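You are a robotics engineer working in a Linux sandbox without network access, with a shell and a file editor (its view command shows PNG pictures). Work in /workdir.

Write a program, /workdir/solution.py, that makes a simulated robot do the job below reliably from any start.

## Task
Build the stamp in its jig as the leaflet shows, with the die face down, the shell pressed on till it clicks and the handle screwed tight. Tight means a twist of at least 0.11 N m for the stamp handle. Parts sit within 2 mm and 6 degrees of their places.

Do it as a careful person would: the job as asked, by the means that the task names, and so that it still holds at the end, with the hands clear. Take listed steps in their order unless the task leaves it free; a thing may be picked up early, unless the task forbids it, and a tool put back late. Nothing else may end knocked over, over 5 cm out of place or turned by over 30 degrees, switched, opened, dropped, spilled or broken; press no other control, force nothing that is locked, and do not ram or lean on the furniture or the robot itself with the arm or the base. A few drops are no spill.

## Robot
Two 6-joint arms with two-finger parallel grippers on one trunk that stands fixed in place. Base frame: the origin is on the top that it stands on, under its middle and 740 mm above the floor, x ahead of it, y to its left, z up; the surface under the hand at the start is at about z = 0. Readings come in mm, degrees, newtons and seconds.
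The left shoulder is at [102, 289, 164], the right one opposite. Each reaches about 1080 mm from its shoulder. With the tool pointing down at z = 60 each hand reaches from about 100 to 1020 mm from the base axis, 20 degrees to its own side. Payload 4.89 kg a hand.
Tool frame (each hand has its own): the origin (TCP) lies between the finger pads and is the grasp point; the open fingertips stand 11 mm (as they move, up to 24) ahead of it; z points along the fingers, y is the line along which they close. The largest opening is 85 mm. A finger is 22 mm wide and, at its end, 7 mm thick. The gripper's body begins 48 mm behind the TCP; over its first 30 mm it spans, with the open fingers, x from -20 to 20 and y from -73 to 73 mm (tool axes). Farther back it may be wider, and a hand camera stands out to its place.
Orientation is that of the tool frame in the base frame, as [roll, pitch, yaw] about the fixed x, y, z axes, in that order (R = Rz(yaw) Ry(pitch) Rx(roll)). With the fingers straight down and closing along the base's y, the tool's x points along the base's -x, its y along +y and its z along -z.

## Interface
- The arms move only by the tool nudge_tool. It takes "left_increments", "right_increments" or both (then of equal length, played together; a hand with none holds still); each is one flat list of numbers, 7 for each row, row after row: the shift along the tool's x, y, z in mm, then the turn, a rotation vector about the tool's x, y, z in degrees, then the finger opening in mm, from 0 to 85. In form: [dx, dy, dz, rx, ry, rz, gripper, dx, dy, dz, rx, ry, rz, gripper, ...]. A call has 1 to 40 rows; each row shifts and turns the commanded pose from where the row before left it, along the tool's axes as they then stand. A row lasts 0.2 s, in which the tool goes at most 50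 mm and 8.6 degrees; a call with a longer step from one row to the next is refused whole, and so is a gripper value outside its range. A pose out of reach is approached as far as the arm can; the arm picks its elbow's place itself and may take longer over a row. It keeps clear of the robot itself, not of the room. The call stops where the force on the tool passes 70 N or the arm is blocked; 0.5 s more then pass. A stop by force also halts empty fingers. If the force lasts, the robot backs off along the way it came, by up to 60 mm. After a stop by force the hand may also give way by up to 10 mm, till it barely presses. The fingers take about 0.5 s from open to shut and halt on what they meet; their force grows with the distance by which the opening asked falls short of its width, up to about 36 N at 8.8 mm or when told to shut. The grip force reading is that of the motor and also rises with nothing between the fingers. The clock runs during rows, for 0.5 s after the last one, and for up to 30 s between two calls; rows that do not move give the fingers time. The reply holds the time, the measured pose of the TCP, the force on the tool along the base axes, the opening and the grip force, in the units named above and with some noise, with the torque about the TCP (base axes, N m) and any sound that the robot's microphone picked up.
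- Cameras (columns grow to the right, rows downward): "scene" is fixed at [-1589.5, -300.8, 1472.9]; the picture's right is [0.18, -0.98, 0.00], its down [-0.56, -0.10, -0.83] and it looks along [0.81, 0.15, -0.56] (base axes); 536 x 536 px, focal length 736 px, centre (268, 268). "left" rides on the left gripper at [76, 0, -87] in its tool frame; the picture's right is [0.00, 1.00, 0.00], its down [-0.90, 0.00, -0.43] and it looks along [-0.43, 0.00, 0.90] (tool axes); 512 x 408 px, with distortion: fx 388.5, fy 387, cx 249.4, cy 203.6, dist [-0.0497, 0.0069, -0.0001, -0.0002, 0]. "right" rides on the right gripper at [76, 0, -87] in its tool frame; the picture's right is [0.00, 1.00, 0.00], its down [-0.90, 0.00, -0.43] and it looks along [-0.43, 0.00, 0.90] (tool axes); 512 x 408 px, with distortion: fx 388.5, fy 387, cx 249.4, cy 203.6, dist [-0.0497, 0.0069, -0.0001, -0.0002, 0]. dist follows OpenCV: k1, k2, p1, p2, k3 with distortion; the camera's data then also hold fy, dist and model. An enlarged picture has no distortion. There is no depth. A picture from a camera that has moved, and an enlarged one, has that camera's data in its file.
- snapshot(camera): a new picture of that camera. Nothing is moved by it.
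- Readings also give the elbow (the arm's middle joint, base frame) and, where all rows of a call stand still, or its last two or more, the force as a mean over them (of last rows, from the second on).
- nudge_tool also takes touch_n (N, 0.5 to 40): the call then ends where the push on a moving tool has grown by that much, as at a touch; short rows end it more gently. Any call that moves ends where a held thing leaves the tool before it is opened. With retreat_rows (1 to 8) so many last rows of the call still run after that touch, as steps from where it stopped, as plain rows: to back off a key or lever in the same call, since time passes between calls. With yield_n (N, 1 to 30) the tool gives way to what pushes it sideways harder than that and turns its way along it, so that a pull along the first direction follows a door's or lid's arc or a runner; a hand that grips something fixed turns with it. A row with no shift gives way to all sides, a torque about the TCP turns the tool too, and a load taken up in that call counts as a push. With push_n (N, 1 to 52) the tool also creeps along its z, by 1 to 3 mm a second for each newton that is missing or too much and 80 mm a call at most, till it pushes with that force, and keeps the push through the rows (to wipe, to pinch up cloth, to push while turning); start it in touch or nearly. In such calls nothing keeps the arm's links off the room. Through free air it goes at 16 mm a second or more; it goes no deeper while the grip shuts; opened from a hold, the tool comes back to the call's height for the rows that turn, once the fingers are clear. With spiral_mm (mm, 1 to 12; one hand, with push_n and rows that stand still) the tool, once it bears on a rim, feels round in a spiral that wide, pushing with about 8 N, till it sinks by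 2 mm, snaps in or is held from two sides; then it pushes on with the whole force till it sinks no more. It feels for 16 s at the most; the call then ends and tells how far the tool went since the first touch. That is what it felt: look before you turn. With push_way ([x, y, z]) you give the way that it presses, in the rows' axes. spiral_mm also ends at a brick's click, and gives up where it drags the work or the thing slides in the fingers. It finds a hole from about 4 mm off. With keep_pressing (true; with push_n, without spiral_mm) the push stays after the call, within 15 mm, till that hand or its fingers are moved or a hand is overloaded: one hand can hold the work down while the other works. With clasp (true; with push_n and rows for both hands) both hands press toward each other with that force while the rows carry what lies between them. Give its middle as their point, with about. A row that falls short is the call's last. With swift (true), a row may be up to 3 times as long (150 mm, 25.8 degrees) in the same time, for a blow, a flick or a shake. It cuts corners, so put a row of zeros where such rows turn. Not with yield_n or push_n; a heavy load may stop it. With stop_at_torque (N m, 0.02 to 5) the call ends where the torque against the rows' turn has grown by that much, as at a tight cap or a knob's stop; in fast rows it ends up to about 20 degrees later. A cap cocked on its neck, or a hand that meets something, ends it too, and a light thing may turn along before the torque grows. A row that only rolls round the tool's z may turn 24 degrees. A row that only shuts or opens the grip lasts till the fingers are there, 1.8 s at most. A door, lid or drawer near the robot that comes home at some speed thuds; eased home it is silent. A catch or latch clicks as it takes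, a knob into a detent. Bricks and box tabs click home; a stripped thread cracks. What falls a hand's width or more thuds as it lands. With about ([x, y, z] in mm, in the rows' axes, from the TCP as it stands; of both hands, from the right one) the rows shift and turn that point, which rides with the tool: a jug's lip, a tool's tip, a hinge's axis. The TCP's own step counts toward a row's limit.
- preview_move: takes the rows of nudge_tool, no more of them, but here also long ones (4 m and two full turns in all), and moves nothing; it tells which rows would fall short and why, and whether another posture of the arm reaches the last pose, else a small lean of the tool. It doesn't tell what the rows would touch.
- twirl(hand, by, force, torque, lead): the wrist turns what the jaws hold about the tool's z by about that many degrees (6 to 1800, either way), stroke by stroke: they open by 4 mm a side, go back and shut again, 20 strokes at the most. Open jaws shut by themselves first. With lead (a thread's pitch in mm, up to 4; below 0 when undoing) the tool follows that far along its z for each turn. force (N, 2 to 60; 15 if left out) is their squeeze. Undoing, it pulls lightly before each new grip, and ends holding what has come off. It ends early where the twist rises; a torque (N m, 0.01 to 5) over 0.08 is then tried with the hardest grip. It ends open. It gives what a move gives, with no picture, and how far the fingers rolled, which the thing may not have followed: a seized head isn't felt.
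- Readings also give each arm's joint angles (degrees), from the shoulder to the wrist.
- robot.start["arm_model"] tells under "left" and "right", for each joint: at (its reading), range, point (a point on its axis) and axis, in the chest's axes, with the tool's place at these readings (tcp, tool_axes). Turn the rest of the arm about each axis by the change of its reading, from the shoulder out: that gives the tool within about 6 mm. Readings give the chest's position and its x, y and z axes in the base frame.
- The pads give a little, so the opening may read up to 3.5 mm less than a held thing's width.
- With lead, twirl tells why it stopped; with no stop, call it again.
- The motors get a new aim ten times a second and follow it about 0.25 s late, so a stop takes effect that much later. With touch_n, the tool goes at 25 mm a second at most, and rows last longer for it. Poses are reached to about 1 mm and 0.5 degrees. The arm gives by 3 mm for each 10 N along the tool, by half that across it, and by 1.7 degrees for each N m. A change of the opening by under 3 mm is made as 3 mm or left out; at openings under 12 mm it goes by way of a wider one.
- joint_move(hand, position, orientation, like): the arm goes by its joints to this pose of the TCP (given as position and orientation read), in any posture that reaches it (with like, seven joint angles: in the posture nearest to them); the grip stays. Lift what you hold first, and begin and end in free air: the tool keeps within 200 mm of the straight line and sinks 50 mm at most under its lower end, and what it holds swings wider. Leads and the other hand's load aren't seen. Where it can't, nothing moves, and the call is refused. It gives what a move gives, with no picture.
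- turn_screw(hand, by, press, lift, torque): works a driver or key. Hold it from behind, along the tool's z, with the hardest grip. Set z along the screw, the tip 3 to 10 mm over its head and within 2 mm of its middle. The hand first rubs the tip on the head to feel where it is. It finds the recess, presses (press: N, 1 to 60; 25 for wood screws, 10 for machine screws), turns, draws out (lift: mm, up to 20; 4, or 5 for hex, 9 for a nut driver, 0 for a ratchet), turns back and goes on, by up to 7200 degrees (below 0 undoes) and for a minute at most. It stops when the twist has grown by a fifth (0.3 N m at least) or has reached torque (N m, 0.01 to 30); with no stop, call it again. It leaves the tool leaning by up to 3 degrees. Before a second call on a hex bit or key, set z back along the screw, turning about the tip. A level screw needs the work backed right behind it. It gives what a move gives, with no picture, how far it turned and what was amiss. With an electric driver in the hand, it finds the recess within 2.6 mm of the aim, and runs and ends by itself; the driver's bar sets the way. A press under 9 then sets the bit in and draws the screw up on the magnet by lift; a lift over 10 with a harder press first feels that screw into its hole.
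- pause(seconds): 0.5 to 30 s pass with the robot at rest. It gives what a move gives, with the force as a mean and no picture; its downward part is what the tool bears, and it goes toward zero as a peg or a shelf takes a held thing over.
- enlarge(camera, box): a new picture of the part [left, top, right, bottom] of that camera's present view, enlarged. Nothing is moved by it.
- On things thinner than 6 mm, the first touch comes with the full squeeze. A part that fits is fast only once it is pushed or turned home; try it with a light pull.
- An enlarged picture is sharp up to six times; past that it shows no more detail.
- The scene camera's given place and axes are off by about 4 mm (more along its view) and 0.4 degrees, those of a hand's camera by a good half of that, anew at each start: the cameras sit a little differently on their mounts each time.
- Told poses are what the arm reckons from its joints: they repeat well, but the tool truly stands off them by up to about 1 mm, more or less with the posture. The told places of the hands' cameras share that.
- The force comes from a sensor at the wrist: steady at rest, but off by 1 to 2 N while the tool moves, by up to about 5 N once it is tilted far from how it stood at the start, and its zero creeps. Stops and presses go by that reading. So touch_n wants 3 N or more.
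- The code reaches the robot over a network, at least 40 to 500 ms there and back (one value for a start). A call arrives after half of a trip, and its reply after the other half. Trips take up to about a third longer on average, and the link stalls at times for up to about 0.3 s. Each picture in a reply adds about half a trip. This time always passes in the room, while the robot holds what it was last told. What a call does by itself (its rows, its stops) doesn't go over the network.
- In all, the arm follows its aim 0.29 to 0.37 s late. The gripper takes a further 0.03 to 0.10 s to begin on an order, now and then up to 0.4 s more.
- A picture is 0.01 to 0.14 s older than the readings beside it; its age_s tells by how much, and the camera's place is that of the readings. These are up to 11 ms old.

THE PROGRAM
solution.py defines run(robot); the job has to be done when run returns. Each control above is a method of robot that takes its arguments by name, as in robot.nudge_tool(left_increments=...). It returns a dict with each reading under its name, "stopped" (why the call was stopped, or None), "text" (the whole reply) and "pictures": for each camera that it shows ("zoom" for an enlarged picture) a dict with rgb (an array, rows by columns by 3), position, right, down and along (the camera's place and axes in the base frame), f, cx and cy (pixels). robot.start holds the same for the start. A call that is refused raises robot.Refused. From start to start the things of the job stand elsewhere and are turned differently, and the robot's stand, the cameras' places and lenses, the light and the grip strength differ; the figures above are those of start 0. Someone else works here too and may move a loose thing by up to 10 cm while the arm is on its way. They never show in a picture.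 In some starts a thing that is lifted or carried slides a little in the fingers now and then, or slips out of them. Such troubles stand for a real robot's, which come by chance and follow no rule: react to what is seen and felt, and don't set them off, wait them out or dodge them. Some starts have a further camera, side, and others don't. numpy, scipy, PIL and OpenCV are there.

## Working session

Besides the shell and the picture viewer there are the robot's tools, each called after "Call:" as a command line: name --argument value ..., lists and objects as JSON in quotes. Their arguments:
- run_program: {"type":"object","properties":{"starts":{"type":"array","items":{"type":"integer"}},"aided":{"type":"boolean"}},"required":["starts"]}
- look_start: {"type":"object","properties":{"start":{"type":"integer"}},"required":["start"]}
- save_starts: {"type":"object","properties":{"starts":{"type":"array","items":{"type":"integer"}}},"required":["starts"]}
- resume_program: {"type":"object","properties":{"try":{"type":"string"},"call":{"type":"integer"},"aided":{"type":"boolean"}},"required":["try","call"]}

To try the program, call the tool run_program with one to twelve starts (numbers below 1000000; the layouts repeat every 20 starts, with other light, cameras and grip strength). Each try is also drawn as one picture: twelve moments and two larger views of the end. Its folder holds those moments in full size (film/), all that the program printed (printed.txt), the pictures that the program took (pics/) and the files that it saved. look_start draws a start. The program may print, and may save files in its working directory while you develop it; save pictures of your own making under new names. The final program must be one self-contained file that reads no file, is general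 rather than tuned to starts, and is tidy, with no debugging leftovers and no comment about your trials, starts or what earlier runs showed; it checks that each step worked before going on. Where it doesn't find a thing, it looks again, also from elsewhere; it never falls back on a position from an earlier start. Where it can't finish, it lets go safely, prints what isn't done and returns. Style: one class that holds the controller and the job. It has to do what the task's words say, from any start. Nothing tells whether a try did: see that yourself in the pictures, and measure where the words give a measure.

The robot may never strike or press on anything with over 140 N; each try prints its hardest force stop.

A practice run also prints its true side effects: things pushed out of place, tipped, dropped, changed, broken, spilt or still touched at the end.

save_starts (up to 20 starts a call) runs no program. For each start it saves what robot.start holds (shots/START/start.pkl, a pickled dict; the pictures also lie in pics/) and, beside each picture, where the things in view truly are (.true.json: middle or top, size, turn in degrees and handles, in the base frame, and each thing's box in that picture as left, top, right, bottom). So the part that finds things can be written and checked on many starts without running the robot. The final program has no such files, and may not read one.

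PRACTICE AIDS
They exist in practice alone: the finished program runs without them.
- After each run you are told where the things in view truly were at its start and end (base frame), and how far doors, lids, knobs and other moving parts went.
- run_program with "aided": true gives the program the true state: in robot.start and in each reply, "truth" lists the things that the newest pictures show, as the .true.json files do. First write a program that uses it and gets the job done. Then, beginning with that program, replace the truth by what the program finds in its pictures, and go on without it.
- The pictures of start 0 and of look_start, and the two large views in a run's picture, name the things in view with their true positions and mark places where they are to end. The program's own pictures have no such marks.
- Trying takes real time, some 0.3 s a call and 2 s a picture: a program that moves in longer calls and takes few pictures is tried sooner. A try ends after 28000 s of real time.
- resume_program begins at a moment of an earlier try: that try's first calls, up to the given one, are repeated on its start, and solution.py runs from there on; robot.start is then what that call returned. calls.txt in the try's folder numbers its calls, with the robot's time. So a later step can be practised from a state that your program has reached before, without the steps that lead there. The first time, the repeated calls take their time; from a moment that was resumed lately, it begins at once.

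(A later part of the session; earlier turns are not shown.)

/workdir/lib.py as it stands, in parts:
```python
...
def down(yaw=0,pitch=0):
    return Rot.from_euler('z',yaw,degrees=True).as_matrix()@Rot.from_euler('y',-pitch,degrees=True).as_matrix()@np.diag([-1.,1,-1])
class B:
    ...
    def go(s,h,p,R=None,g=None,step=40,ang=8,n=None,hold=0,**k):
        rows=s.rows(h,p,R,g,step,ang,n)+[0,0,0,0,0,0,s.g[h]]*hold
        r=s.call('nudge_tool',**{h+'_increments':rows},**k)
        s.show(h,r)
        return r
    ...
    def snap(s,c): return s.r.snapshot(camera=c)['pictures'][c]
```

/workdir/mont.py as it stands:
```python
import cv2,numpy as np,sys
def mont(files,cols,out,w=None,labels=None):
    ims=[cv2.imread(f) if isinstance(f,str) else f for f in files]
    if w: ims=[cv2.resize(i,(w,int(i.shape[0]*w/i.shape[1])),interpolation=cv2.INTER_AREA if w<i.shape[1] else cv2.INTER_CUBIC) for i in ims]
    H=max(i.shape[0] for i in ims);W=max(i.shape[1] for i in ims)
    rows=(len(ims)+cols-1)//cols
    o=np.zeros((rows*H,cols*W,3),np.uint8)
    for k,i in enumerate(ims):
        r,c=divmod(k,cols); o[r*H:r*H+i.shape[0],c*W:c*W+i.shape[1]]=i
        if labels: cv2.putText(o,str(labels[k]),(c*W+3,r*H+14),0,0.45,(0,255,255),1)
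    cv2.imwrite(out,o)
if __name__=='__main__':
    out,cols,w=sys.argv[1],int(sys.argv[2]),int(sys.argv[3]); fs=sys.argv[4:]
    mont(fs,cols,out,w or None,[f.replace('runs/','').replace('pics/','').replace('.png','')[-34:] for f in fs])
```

View /workdir/pics/a.png

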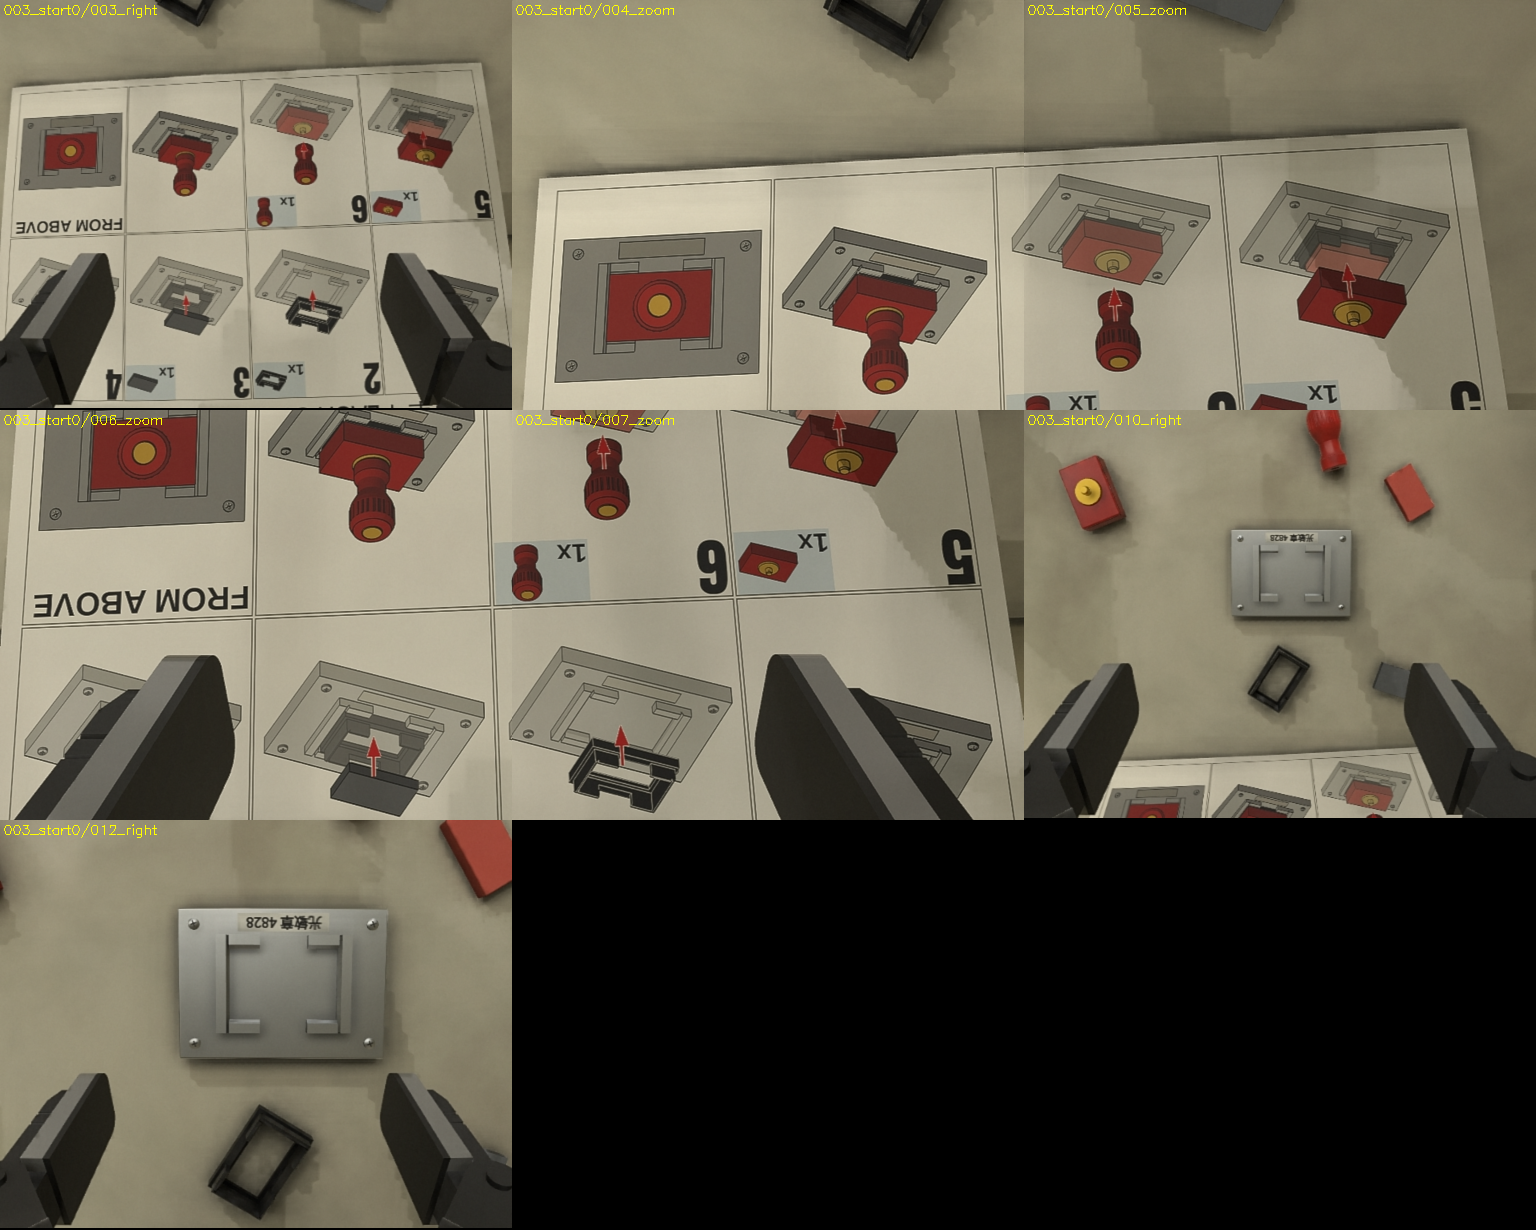

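View /workdir/runs/003_start0/film.png

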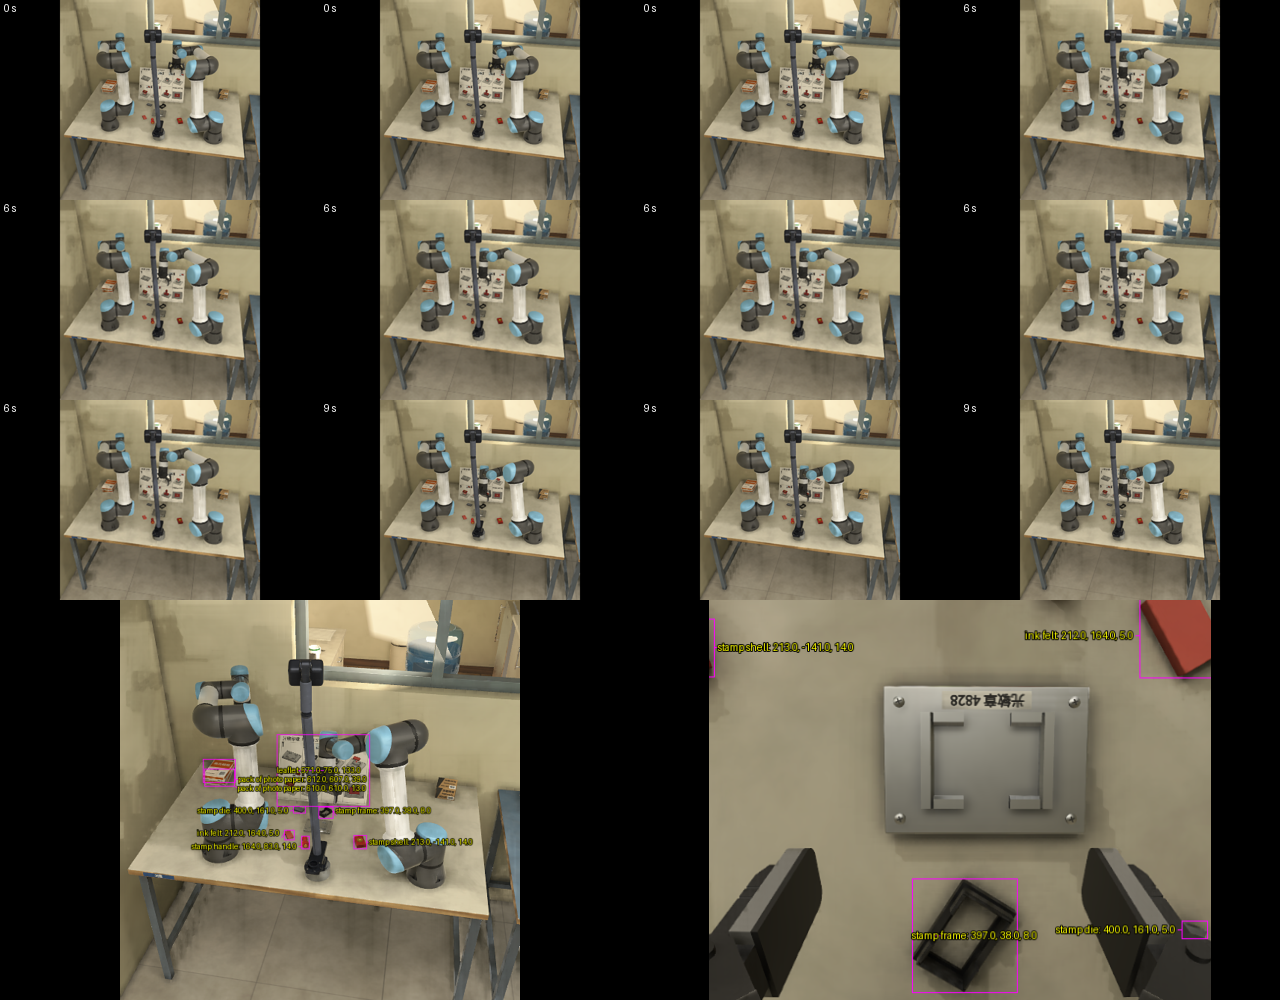

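```bash
cd /workdir; cat >> lib.py <<'E'
def proj(pic,P):
    d=np.atleast_2d(P)-pic['position']; z=d@pic['along']; x=d@pic['right']/z; y=d@pic['down']/z
    if 'dist' in pic:
        k1,k2,p1,p2,k3=pic['dist']; r2=x*x+y*y; k=1+k1*r2+k2*r2*r2+k3*r2**3
        x,y=x*k+2*p1*x*y+p2*(r2+2*x*x),y*k+p1*(r2+2*y*y)+2*p2*x*y
    return np.stack([pic['f']*x+pic['cx'],pic.get('fy',pic['f'])*y+pic['cy']],-1)
def back(pic,uv,z=0):
    uv=np.atleast_2d(np.array(uv,float))
    K=np.array([[pic['f'],0,pic['cx']],[0,pic.get('fy',pic['f']),pic['cy']],[0,0,1]])
    n=cv2.undistortPoints(uv[:,None,:],K,np.array(pic.get('dist',np.zeros(5)),float))[:,0]
    d=n[:,:1]*pic['right']+n[:,1:]*pic['down']+pic['along']
    return pic['position']+d*((z-pic['position'][2])/d[:,2:])
import json
def load(f):
    p=json.load(open(f.replace('.png','.json')))
    p={k:(np.array(v) if isinstance(v,list) else v) for k,v in p.items()}
    p['rgb']=cv2.imread(f)[...,::-1].copy(); return p
CAM=np.array([76,0,-87.]); AX=np.array([-0.43,0,0.903])
def viewpose(P,dist,yaw,pitch):
    R=down(yaw,pitch); c=np.array(P)-R@AX*dist
    return c-R@CAM,R
E
cat > solution.py <<'E'
import sys; sys.path.insert(0,'/workdir')
from lib import *
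def run(robot):
    b=B(robot)
    h='right'
    def zoom(P,half,pic=None):
        pic=pic or b.snap(h)
        uv=proj(pic,np.array(P,float))[0]; d=np.linalg.norm(np.array(P)-pic['position']); w=half*pic['f']/d
        box=[int(uv[0]-w),int(uv[1]-w*.8),int(uv[0]+w),int(uv[1]+w*.8)]
        r=robot.enlarge(camera=h,box=box); print(r['text'])
    r=b.go(h,[400,-50,330],down(0,0))
    r=b.go(h,[450,75,310],down(0,25),hold=2)
    b.snap(h)
    for box in ([110,120,250,280],[250,120,390,280]):
        r=robot.enlarge(camera=h,box=box)
    r=b.go(h,[330,30,280],down(0,-20))
    T={t['name']:t for t in robot.start['truth']}
    for name,P,views in (('frame',[397,38,8],[(0,-25),(-32,0),(58,15),(-32,25)]),('jig',[290,47,8],[(0,-25),(0,20),(80,20)]),('die',[400,161,5],[(0,-25),(0,20)]),('felt',[212,164,5],[(0,-25),(60,15)]),('shell',[213,-141,14],[(0,-25),(20,15)]),('handle',[164,83,14],[(0,-25),(84,10),(-96,10),(0,0)])):
        for yaw,pitch in views:
            p,R=viewpose(P,190,yaw,pitch)
            b.go(h,p,R,hold=2)
            zoom(P,50 if name!='jig' else 70)
E
```

```text
(no output)
```

Call:
run_program --starts '[0]' --aided true

```text
start 0: the program ran to its end; ended at 66 s after 57 calls; force stops 0; side effects: none; picture: runs/004_start0/film.png
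truly, at the start (base frame, mm): stamp frame middle [397.0, 38.0, 8.0], turned -32.0 degrees; stamp die middle [400.0, 161.0, 5.0], turned -108.0 degrees; ink felt middle [212.0, 164.0, 5.0], turned -149.0 degrees; stamp shell middle [213.0, -141.0, 14.0], turned -159.0 degrees; stamp handle middle [164.0, 83.0, 14.0], turned 84.0 degrees; leaflet middle [571.0, 75.0, 133.0], turned -87.0 degrees; pack of photo paper middle [612.0, 607.0, 39.0], turned -93.0 degrees; pack of photo paper middle [610.0, 610.0, 13.0], turned -86.0 degrees
truly, at the end (base frame, mm): stamp frame middle [397.0, 38.0, 8.0], turned -32.0 degrees; ink felt middle [212.0, 164.0, 5.0], turned -149.0 degrees; stamp shell middle [213.0, -141.0, 14.0], turned -159.0 degrees; stamp handle middle [164.0, 83.0, 14.0], turned 84.0 degrees; pack of photo paper middle [612.0, 607.0, 39.0], turned -93.0 degrees; pack of photo paper middle [610.0, 610.0, 13.0], turned -86.0 degrees; leaflet middle [571.0, 75.0, 133.0], turned -87.0 degrees
179.8, 20.1, -100.1] F [1.9, 0.6, 1.0] T [-0.15, 0.26, 0.05] w 85.1 0.0 None ["right joints allow a turn about the tool's z of: [210.0, -130.0]"] []
1.77 times; it has an f, cx and cy of its own
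right t 32.9 [430.1, 160.1, 83.4] [-180.0, -25.1, -179.9] F [1.0, -0.8, 0.6] T [0.1, 0.09, -0.06] w 85.1 0.1 None ["right joints allow a turn about the tool's z of: [130.0, -210.0]"] []
2.47 times; it has an f, cx and cy of its own
right t 35.7 [366.5, 161.9, 82.5] [-179.8, 19.8, -179.9] F [1.5, 0.1, 0.4] T [-0.02, 0.18, -0.01] w 85.1 0.0 None ["right joints allow a turn about the tool's z of: [120.0, -230.0]"] []
2.46 times; it has an f, cx and cy of its own
right t 38.5 [242.8, 164.6, 83.1] [179.6, -24.8, -179.9] F [2.2, -0.4, -0.8] T [0.04, 0.32, -0.02] w 85.1 0.0 None ["right joints allow a turn about the tool's z of: [120.0, -220.0]"] []
2.46 times; it has an f, cx and cy of its own
right t 41.9 [197.4, 140.7, 85.7] [-179.7, 14.8, -120.2] F [1.5, 0.8, 0.3] T [-0.11, 0.2, 0.03] w 85.1 0.2 None ["right joints allow a turn about the tool's z of: [170.0, -170.0]"] []
2.49 times; it has an f, cx and cy of its own
right t 45.3 [244.7, -140.7, 91.4] [179.8, -25.1, -179.8] F [0.9, 0.1, -0.1] T [-0.03, 0.11, -0.02] w 85.1 0.1 None ["right joints allow a turn about the tool's z of: [150.0, -190.0]"] []
2.46 times; it has an f, cx and cy of its own
right t 48.0 [187.2, -151.2, 95.1] [179.9, 15.0, -159.9] F [1.6, 0.4, 0.9] T [-0.08, 0.23, 0.0] w 85.1 0.1 None ["right joints allow a turn about the tool's z of: [150.0, -190.0]"] []
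2.49 times; it has an f, cx and cy of its own
right t 50.8 [194.9, 83.4, 91.5] [-179.7, -24.8, -179.9] F [1.6, 0.3, -0.2] T [-0.07, 0.2, 0.0] w 85.1 0.1 None ["right joints allow a turn about the tool's z of: [120.0, -220.0]"] []
2.46 times; it has an f, cx and cy of its own
right t 54.8 [161.8, 62.7, 97.1] [179.9, 10.1, -96.1] F [1.8, 0.9, 0.4] T [-0.14, 0.24, 0.05] w 85.1 0.1 None ["right joints allow a turn about the tool's z of: [190.0, -150.0]"] []
2.49 times; it has an f, cx and cy of its own
right t 61.0 [166.2, 103.3, 96.1] [-179.8, 10.1, 84.1] F [0.9, -0.3, -0.7] T [0.02, 0.1, -0.02] w 85.1 0.0 None ["right joints allow a turn about the tool's z of: [10.0, -10.0]"] []
2.47 times; it has an f, cx and cy of its own
right t 65.2 [158.2, 83.1, 98.7] [-179.8, 0.2, 179.7] F [1.3, 0.4, -0.6] T [-0.05, 0.17, 0.0] w 85.1 0.0 None ["right joints allow a turn about the tool's z of: [110.0, -240.0]"] []
2.47 times; it has an f, cx and cy of its own
```

```bash
cd /workdir; Z=($(ls runs/004_start0/pics/*zoom.png)); python3 mont.py pics/a.png 3 0 ${Z[@]:0:9};  python3 mont.py pics/b.png 4 0 ${Z[@]:9}; head -22 runs/004_start0/printed.txt | cut -c1-200
```

```text
right t 1.7 [399.4, -49.8, 329.5] [-179.8, 0.2, -180.0] F [0.5, 0.4, 0.2] T [-0.05, 0.07, 0.0] w 85.1 0.0 None ["right joints allow a turn about the tool's z of: [140.0, -200.0]"] []
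right t 3.7 [449.7, 74.8, 310.6] [179.9, 24.5, 179.9] F [0.9, 0.0, 0.7] T [-0.02, 0.12, 0.01] w 85.1 0.1 None ["right joints allow a turn about the tool's z of: [130.0, -210.0]"] []
right t 6.3 [330.3, 30.1, 279.1] [179.8, -19.5, 179.9] F [1.8, -0.1, -0.4] T [0.03, 0.25, -0.03] w 85.1 0.0 None ["right joints allow a turn about the tool's z of: [130.0, -210.0]"] []
right t 8.6 [427.6, 38.1, 87.0] [-179.8, -25.2, -179.9] F [1.1, -0.1, 0.3] T [-0.01, 0.12, -0.01] w 85.1 0.0 None ["right joints allow a turn about the tool's z of: [140.0, -200.0]"] []
2.48 times; it has an f, cx and cy of its own
right t 11.4 [392.3, 40.8, 92.6] [179.9, 0.0, 148.1] F [1.1, -0.7, -0.3] T [0.11, 0.15, 0.0] w 85.1 0.0 None ["right joints allow a turn about the tool's z of: [100.0, -240.0]"] []
2.47 times; it has an f, cx and cy of its own
right t 15.4 [381.9, 15.0, 87.7] [179.9, 15.0, -121.9] F [0.9, 0.5, 1.0] T [-0.09, 0.13, 0.02] w 85.1 0.1 None ["right joints allow a turn about the tool's z of: [190.0, -150.0]"] []
2.47 times; it has an f, cx and cy of its own
right t 19.4 [362.8, 59.8, 82.7] [-180.0, 25.5, 148.0] F [0.8, -0.2, -0.4] T [0.01, 0.04, 0.01] w 85.1 0.1 None ["right joints allow a turn about the tool's z of: [80.0, -260.0]"] []
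2.47 times; it has an f, cx and cy of its own
right t 22.6 [320.8, 47.6, 87.5] [179.9, -25.2, 179.9] F [2.4, -0.2, 0.8] T [0.03, 0.24, -0.04] w 85.1 0.1 None ["right joints allow a turn about the tool's z of: [130.0, -210.0]"] []
1.77 times; it has an f, cx and cy of its own
right t 25.4 [255.2, 47.1, 85.6] [-179.9, 20.1, -179.9] F [1.8, -0.1, 0.5] T [0.01, 0.23, 0.0] w 85.1 0.1 None ["right joints allow a turn about the tool's z of: [110.0, -230.0]"] []
1.76 times; it has an f, cx and cy of its own
right t 28.9 [284.2, 12.7, 86.0] [179.8, 20.1, -100.1] F [1.9, 0.6, 1.0] T [-0.15, 0.26, 0.05] w 85.1 0.0 None ["right joints allow a turn about the tool's z of: [210.0, -130.0]"] []
1.77 times; it has an f, cx and cy of its own
right t 32.9 [430.1, 160.1, 83.4] [-180.0, -25.1, -179.9] F [1.0, -0.8, 0.6] T [0.1, 0.09, -0.06] w 85.1 0.1 None ["right joints allow a turn about the tool's z of: [130.0, -210.0]"] []
2.47 times; it has an f, cx and cy of its own
right t 35.7 [366.5, 161.9, 82.5] [-179.8, 19.8, -179.9] F [1.5, 0.1, 0.4] T [-0.02, 0.18, -0.01] w 85.1 0.0 None ["right joints allow a turn about the tool's z of: [120.0, -230.0]"] []
2.46 times; it has an f, cx and cy of its own
right t 38.5 [242.8, 164.6, 83.1] [179.6, -24.8, -179.9] F [2.2, -0.4, -0.8] T [0.04, 0.32, -0.02] w 85.1 0.0 None ["right joints allow a turn about the tool's z of: [120.0, -220.0]"] []
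```

View /workdir/pics/a.png

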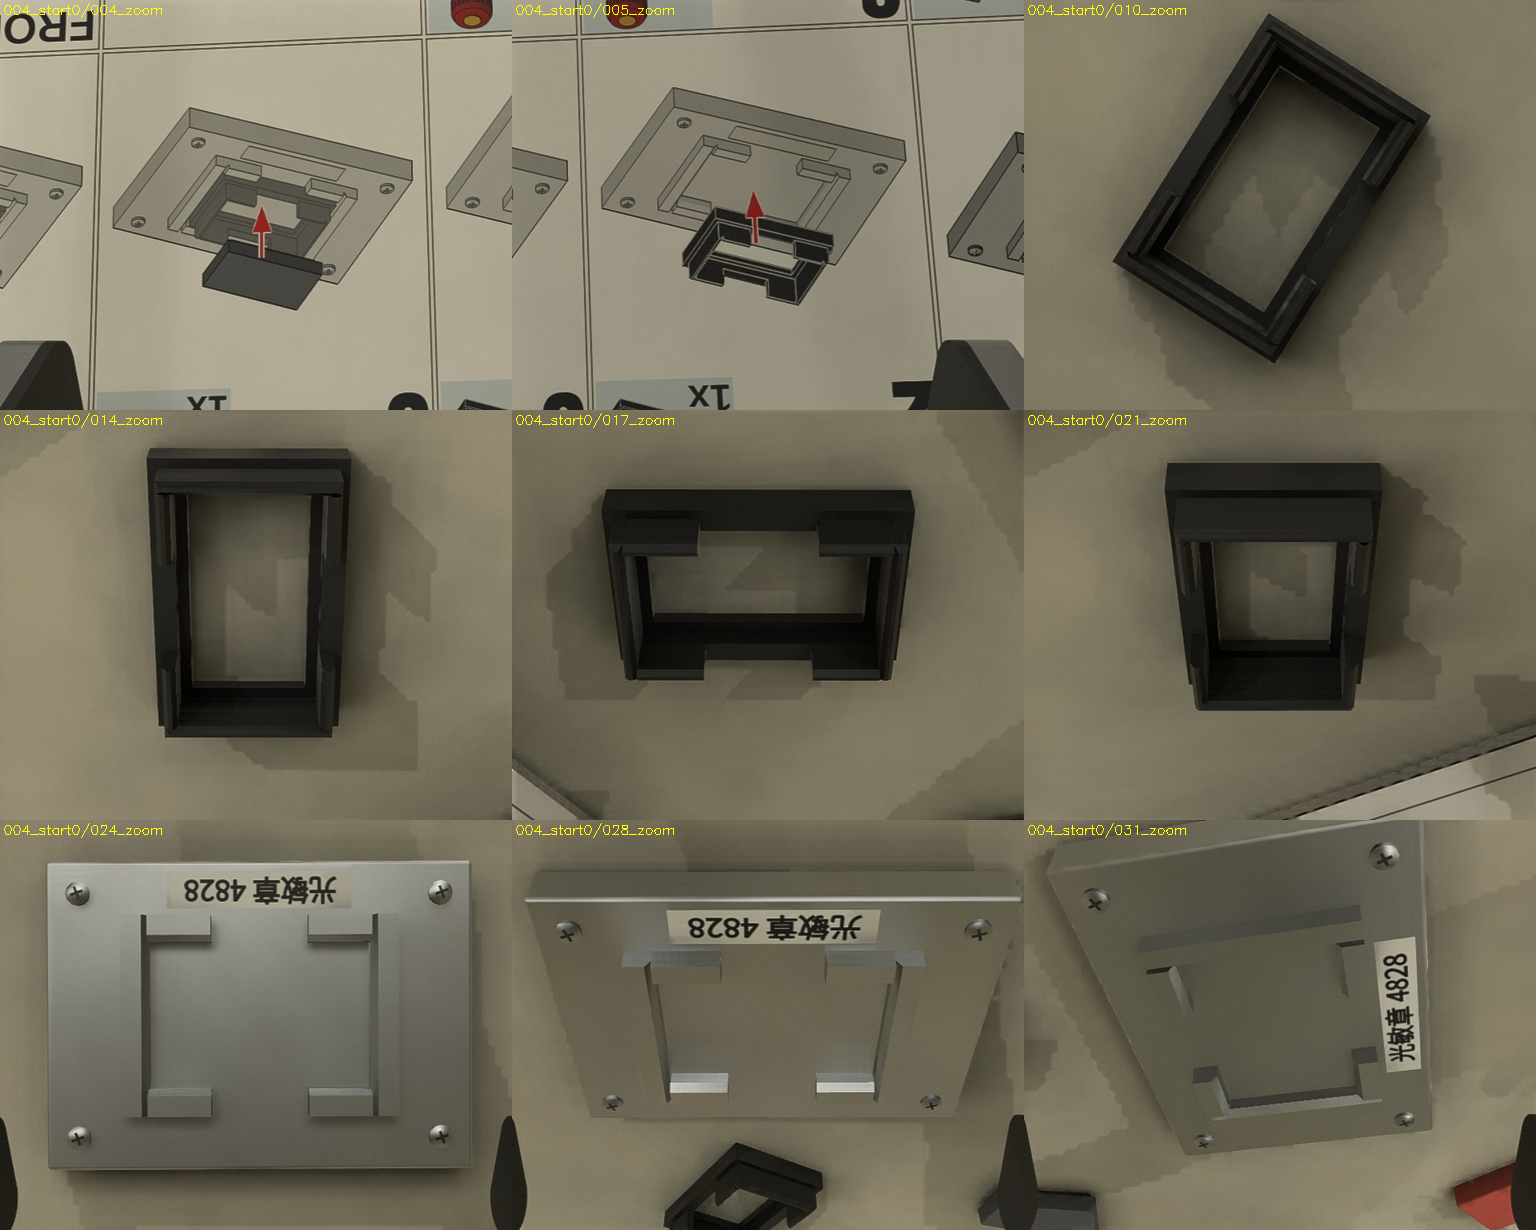

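View /workdir/pics/b.png

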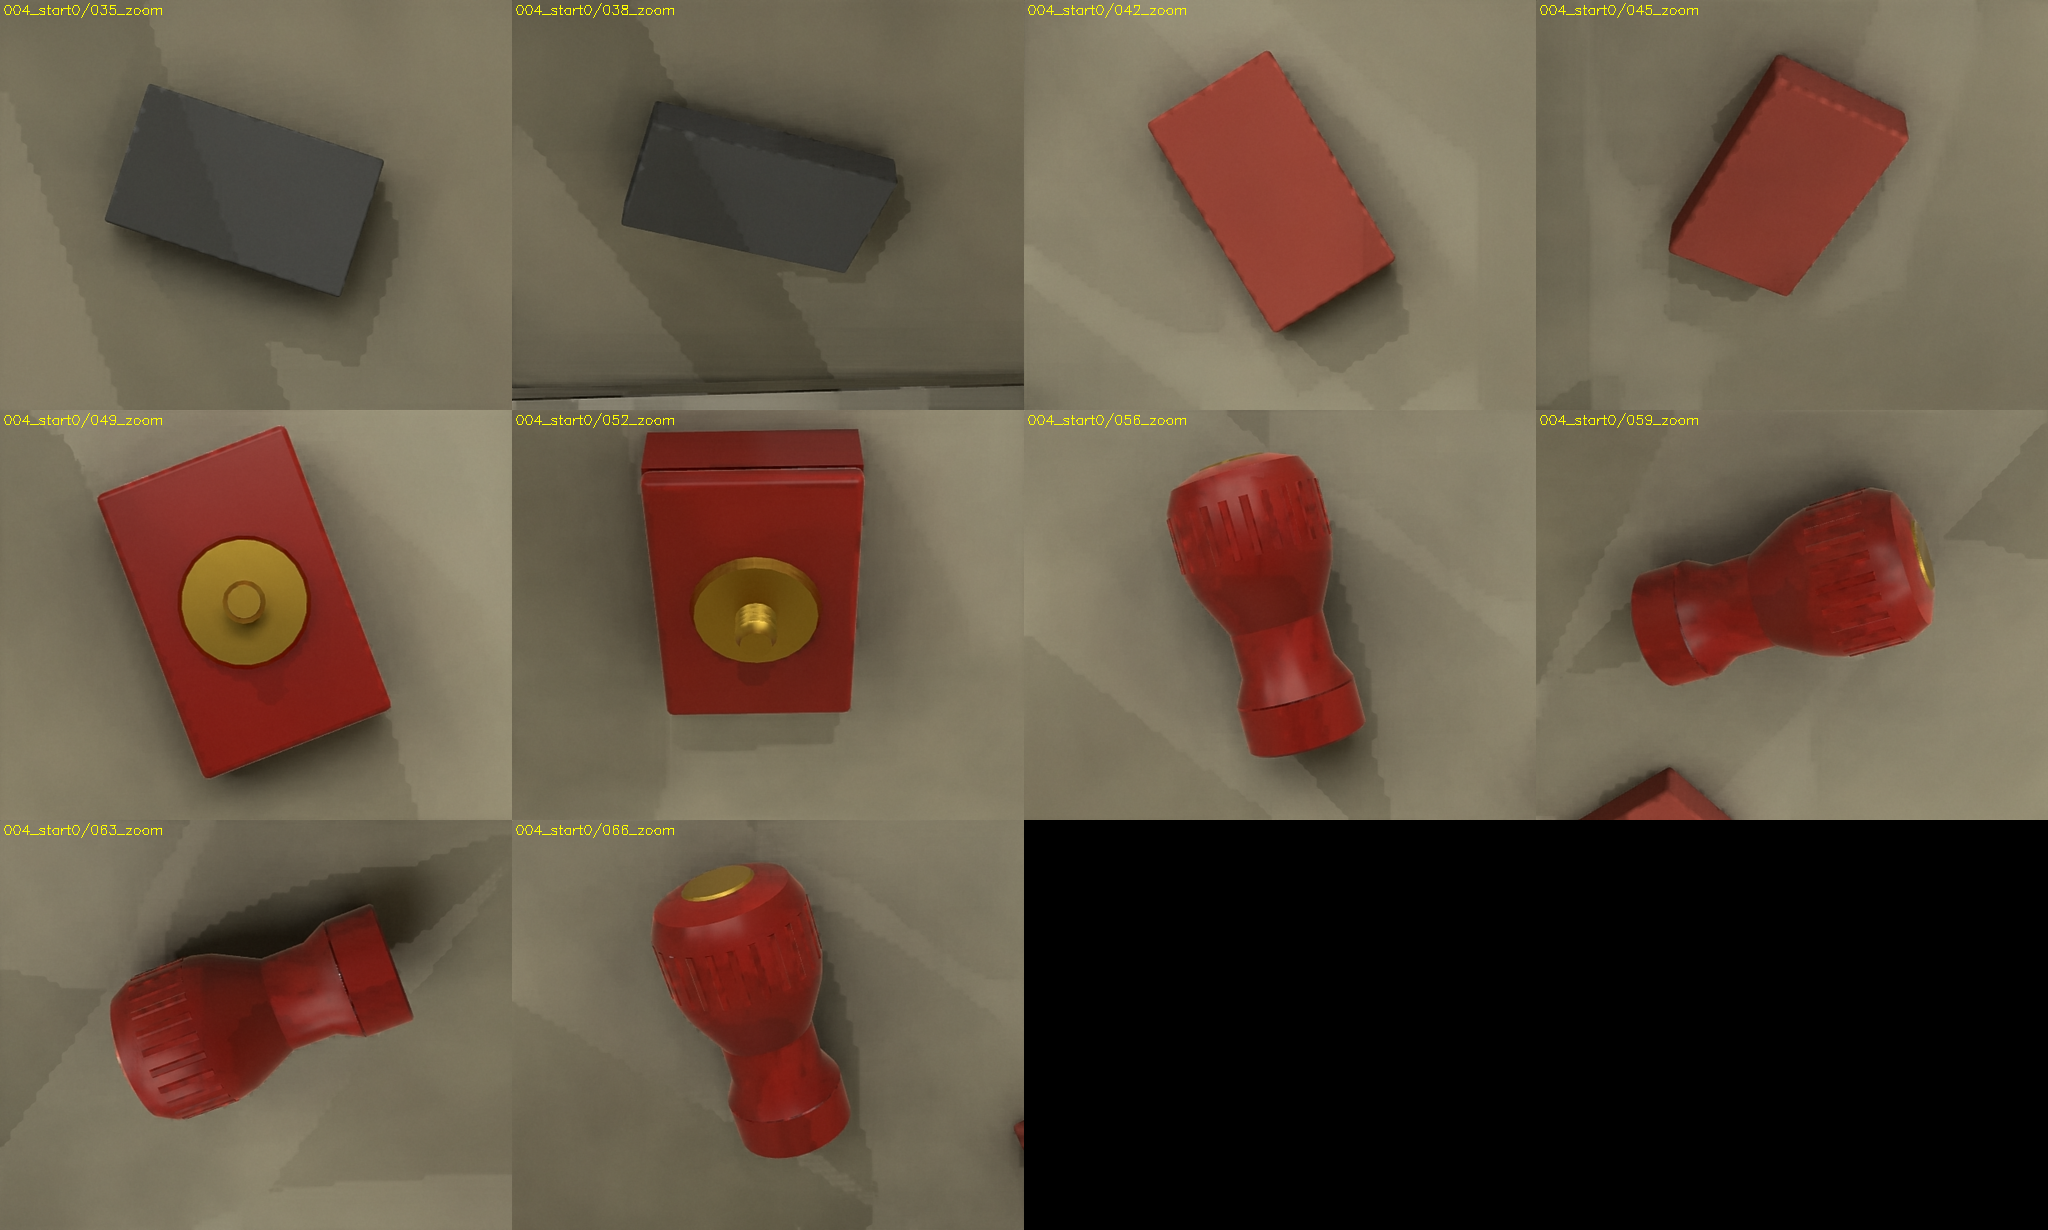

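```bash
cd /workdir; cat > tri.py <<'E'
from lib import *
from scipy.optimize import least_squares
D='runs/004_start0/pics/%03d_zoom.png'
def tri(obs):
    ps=[(load(D%k),np.array(uv,float)) for k,uv in obs.items()]
    x0=back(ps[0][0],ps[0][1],8)[0]
    r=least_squares(lambda P:np.concatenate([proj(p,P)[0]-uv for p,uv in ps]),x0)
    return r.x.round(1),np.abs(r.fun).max().round(1)
for n,o in dict(s1={24:(77,73),28:(55,111),31:(360,36)},s2={24:(440,72),28:(466,110),31:(380,300)},s3={24:(79,317),28:(100,283),31:(71,80)},s4={24:(441,315),28:(419,283),31:(180,322)},
  c3={24:(48,347),28:(78,296)},c4={24:(470,346),28:(441,296),31:(163,335)},c1={24:(48,44),28:(14,79)},c2={24:(470,41),28:(509,79),31:(408,309)},
  lab={24:(167,52),28:(155,90),31:(389,117)},wall={24:(211,296),28:(216,272)},wall2={24:(211,96),28:(208,146)}).items(): print(n,*tri(o))
import cv2
ims=[]
for k in (10,14,17,21):
    im=cv2.imread(D%k).astype(float); im=np.clip(im*4.5,0,255).astype(np.uint8); ims.append(cv2.resize(im[:,60:440],None,fx=2,fy=2,interpolation=cv2.INTER_CUBIC))
from mont import mont
mont(ims,2,'pics/a.png')
E
python3 tri.py
```

```text
s1 [256.4  -2.1   9.2] 11.6
s2 [255.7  97.3   9.2] 9.3
s3 [323.3  -2.4   8.7] 10.0
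s4 [322.3  97.4   8.9] 7.9
c3 [328.5  -9.8  10.1] 1.9
c4 [331.  106.1   7.3] 6.9
c1 [245.8  -8.9  11.2] 2.5
c2 [247.  105.5   8.5] 8.9
lab [250.5  22.6   8.5] 11.5
wall [314.4  34.8  11.7] 0.5
wall2 [260.8  35.3  16.8] 0.4
```

View /workdir/pics/a.png

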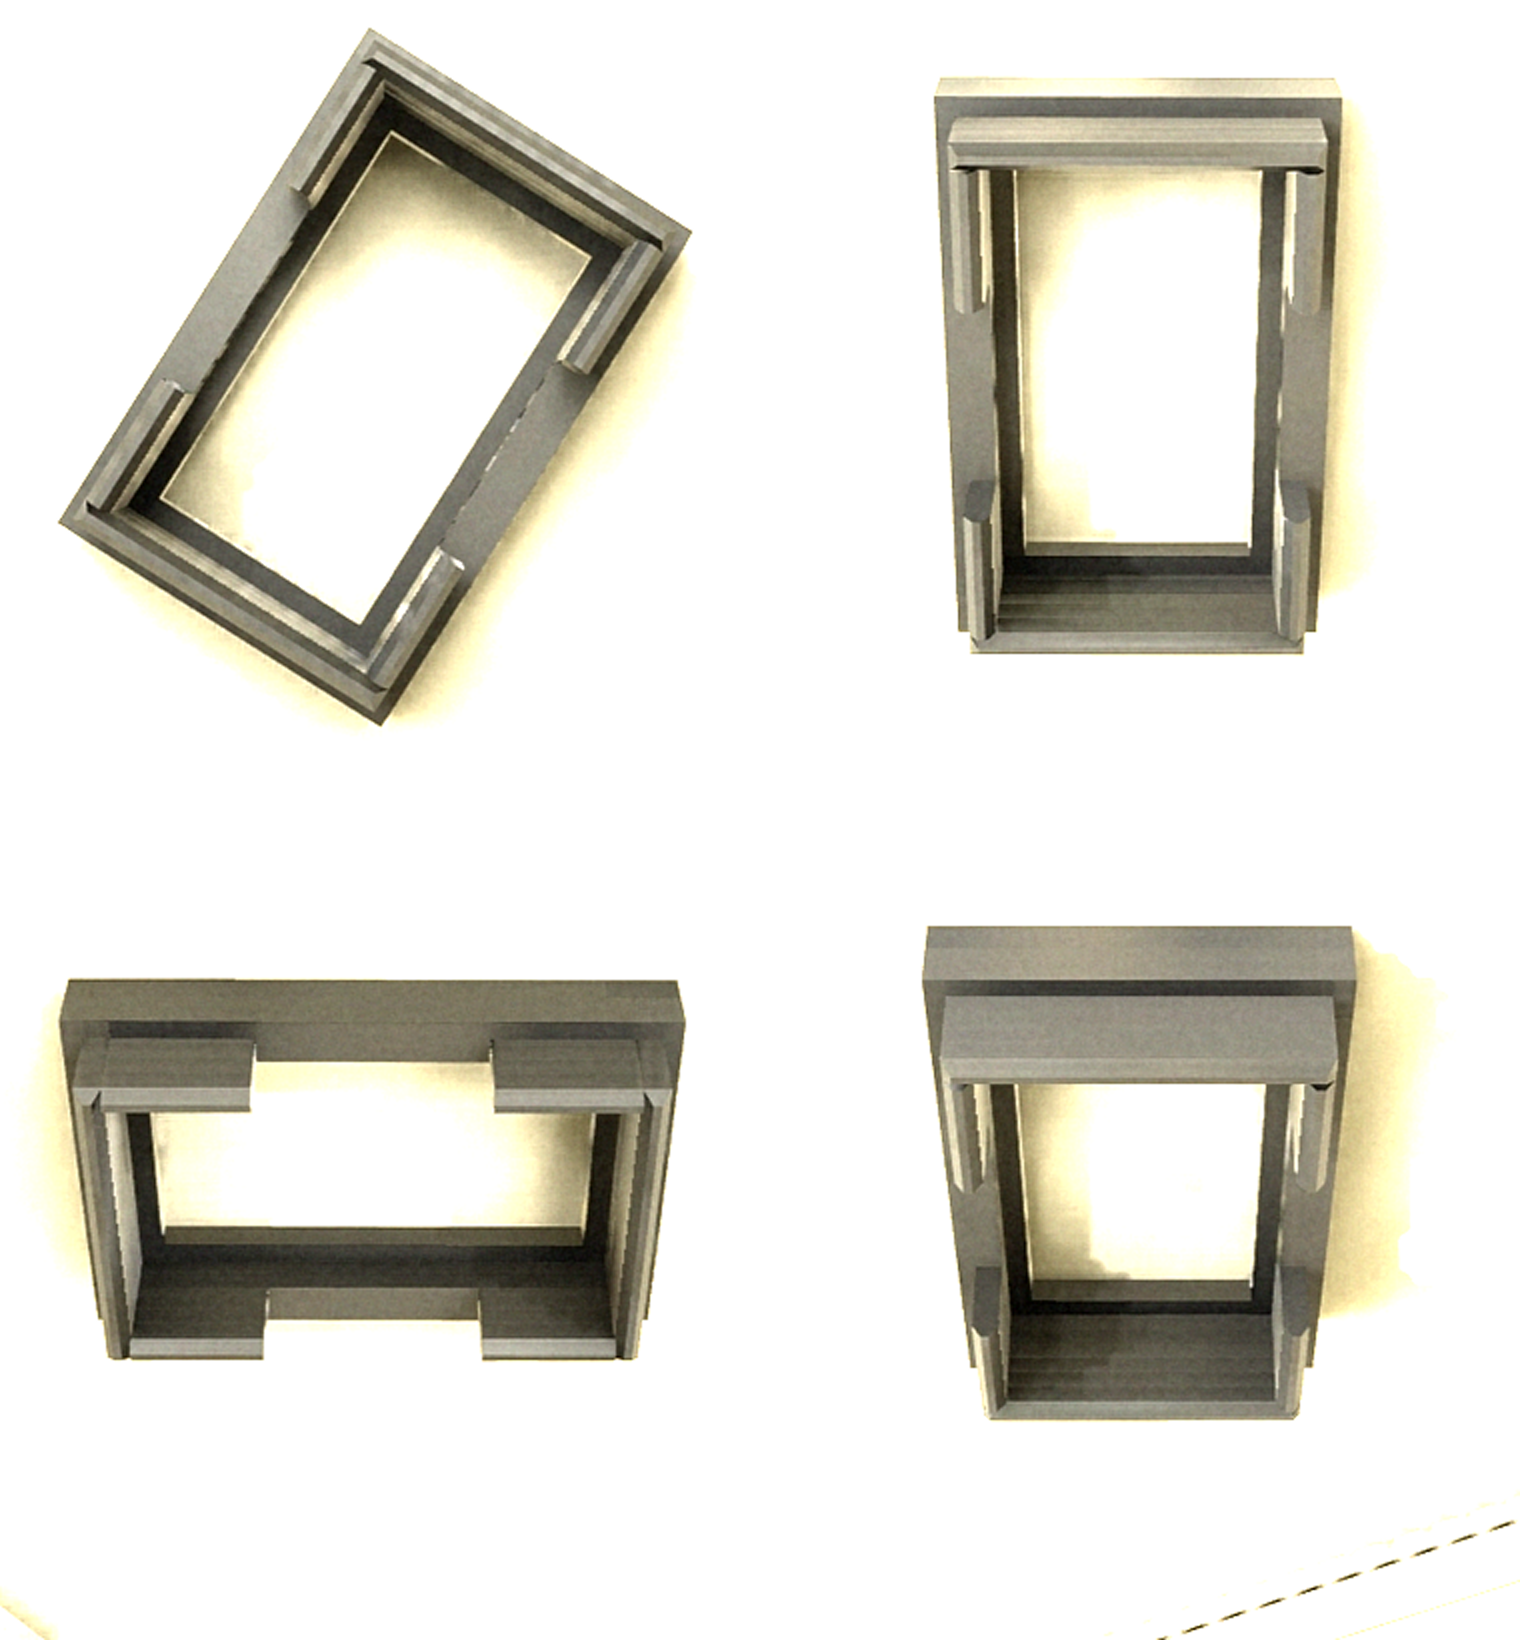

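```bash
cd /workdir; cat > tri2.py <<'E'
from lib import *
from scipy.optimize import least_squares
D='runs/004_start0/pics/%03d_zoom.png'
PIC={k:load(D%k) for k in (10,14,17,21,24,28,31,35,38,42,45,49,52,56,59,63,66)}
def corr(p,c):
    A=np.stack([p['right'],p['down'],p['along']],1); q=dict(p)
    q['position']=p['position']+A@c[:3]; A=A@Rot.from_rotvec(c[3:6],degrees=True).as_matrix()
    q['right'],q['down'],q['along']=A.T; return q
def m(k,x,y):
    ox={10:0,14:760,17:0,21:760}[k]; oy={10:0,14:0,17:820,21:820}[k]
    return ((x-ox+.5)/2-.5+60,(y-oy+.5)/2-.5)
names='fx fy fa hb cl cw hc ll lw hl nt jx jy ja jz sx sy px py pz L W'.split()
x0=dict(fx=397,fy=38,fa=-32,hb=8,cl=27,cw=17,hc=15,ll=22,lw=12,hl=2,nt=12,jx=290,jy=47,ja=0,jz=9,sx=33,sy=50,px=42,py=58,pz=8,L=29,W=19)
def obs(v):
    o=[];g=lambda n:v[n]
    def F(k,P,uv):
        R=Rot.from_euler('z',v['fa'],degrees=True).as_matrix(); o.append((k,R@np.array(P)+[v['fx'],v['fy'],0],m(k,*uv)))
    def J(k,P,uv):
        R=Rot.from_euler('z',v['ja'],degrees=True).as_matrix(); o.append((k,R@np.array(P)+[v['jx'],v['jy'],0],uv))
    L,W,hb,cl,cw,hc,ll,lw,hl,nt=[v[n] for n in 'L W hb cl cw hc ll lw hl nt'.split()]
    for k,rows in {14:[((-L,W,0),940,1336,78),((-L,W,hb),934,1342,97),((L,W,hb),960,1317,631),((-cl,cw,hb),954,1322,118),((-cl,cw,hc),948,1328,142),((ll,lw,hl),1026,1252,556),((ll,lw,0),1027,1252,543)],
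                   21:[((-L,W,0),928,1351,926),((-L,W,hb),923,1356,981),((L,W,hb),970,1313,1367),((-cl,cw,hb),946,1331,996),((-cl,cw,hc),941,1336,1060),((ll,lw,hl),1029,1254,1300),((ll,lw,0),1030,1253,1280)]}.items():
        for P,a,b,y in rows: F(k,(P[0],-P[1],P[2]),(a,y)); F(k,P,(b,y))
    for P,a,b,y in [((L,-W,0),68,678,980),((L,-W,hb),60,686,1022),((L,W,hb),98,649,1319),((nt,-cw,hb),254,492,1040),((ll,lw,hl),163,583,1245),((ll,lw,0),165,581,1227)]:
        F(17,P,(a,y)); F(17,(-P[0],P[1],P[2]),(b,y))
    for s,uv,u2 in (((-1,-1),(370,28),(391,131)),((-1,1),(692,232),(592,258)),((1,1),(381,725),(361,626)),((1,-1),(59,521),(160,499))):
        F(10,(s[0]*L,s[1]*W,hb),uv);F(10,(s[0]*ll,s[1]*lw,hl),u2)
    for s,ob in {(-1,-1):{24:(77,73),28:(55,111),31:(360,36)},(-1,1):{24:(440,72),28:(466,110),31:(380,300)},(1,-1):{24:(79,317),28:(100,283),31:(71,80)},(1,1):{24:(441,315),28:(419,283),31:(180,322)}}.items():
        for k,uv in ob.items(): J(k,(s[0]*v['sx'],s[1]*v['sy'],v['jz']),uv)
    for s,ob in {(1,-1):{24:(48,347),28:(78,296)},(1,1):{24:(470,346),28:(441,296),31:(163,335)},(-1,-1):{24:(48,44),28:(14,79)},(-1,1):{24:(470,41),28:(509,79),31:(408,309)}}.items():
        for k,uv in ob.items(): J(k,(s[0]*v['px'],s[1]*v['py'],v['pz']),uv)
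    return o
def res(x):
    v=dict(zip(names,x[6:])); r=[proj(corr(PIC[k],x[:6]),P)[0]-uv for k,P,uv in obs(v)]
    return np.concatenate(r+[x[:3]/3,x[3:6]/.3])
if __name__=='__main__':
    r=least_squares(res,[0]*6+[x0[n] for n in names],loss='soft_l1')
    print(r.x[:6].round(2),dict(zip(names,r.x[6:].round(2).tolist())),np.sqrt((r.fun**2).mean()),np.abs(r.fun).max())
    c=r.x[:6]; Q={k:corr(p,c) for k,p in PIC.items()}
    def tri(o):
        ps=[(Q[k],np.array(uv,float)) for k,uv in o.items()]
        r=least_squares(lambda P:np.concatenate([proj(p,P)[0]-uv for p,uv in ps]),back(ps[0][0],ps[0][1],8)[0]); return r.x.round(1),np.abs(r.fun).max().round(1)
    for n,o in dict(wall={24:(211,296),28:(216,272)},wall2={24:(211,96),28:(208,146)},dieA={35:(106,220),38:(110,224)},dieB={35:(340,296),38:(333,272)},feltA={42:(252,331),45:(133,250)},feltB={42:(371,259),45:(251,295)},
       shA={49:(205,368),52:(156,304)},shB={49:(391,297),52:(338,302)},stud={49:(244,192),52:(244,230)},disc={49:(244,191),52:(244,205)}).items(): print(n,*tri(o))
    for uv in [(150,268),(370,268),(150,122),(370,122),(211,268),(308,268),(141,200),(378,200),(122,200),(398,200),(180,276),(180,114),(180,296)]: print(uv,(back(Q[24],uv,12)[0][:2]-r.x[6+11:6+13]).round(1))
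E
python3 tri2.py
```

```text
[ 0.66  4.12 -8.94 -0.07 -0.03  0.11] {'fx': 397.75, 'fy': 36.38, 'fa': -32.21, 'hb': 7.38, 'cl': 28.24, 'cw': 17.77, 'hc': 15.54, 'll': 23.04, 'lw': 12.64, 'hl': 3.1, 'nt': 11.57, 'jx': 291.22, 'jy': 48.47, 'ja': -0.07, 'jz': 13.56, 'sx': 34.48, 'sy': 51.25, 'px': 43.19, 'py': 59.97, 'pz': 12.31, 'L': 30.24, 'W': 19.78} 0.6420153918667553 2.978814629753176
wall [319.6  34.7  14.2] 0.2
wall2 [264.   35.3  18.5] 0.0
dieA [407.  131.    9.6] 0.6
dieB [422.4 178.3   9.5] 0.2
feltA [241.7 163.4   9.2] 0.3
feltB [227.1 187.7   9.2] 0.4
shA [ 250.2 -151.    17.7] 0.2
shB [ 235.7 -113.    17.8] 1.1
stud [ 214.6 -142.8   27.3] 0.9
disc [ 214.3 -142.9   20. ] 0.7
(150, 268) [ 20.6 -31.3]
(370, 268) [21.  31.4]
(150, 122) [-20.9 -31. ]
(370, 122) [-20.6  31.6]
(211, 268) [ 20.7 -13.9]
(308, 268) [20.9 13.7]
(141, 200) [  1.2 -33.7]
(378, 200) [ 1.6 33.8]
(122, 200) [  1.2 -39.1]
(398, 200) [ 1.6 39.5]
(180, 276) [ 22.9 -22.7]
(180, 114) [-23.2 -22.5]
(180, 296) [ 28.6 -22.8]
```

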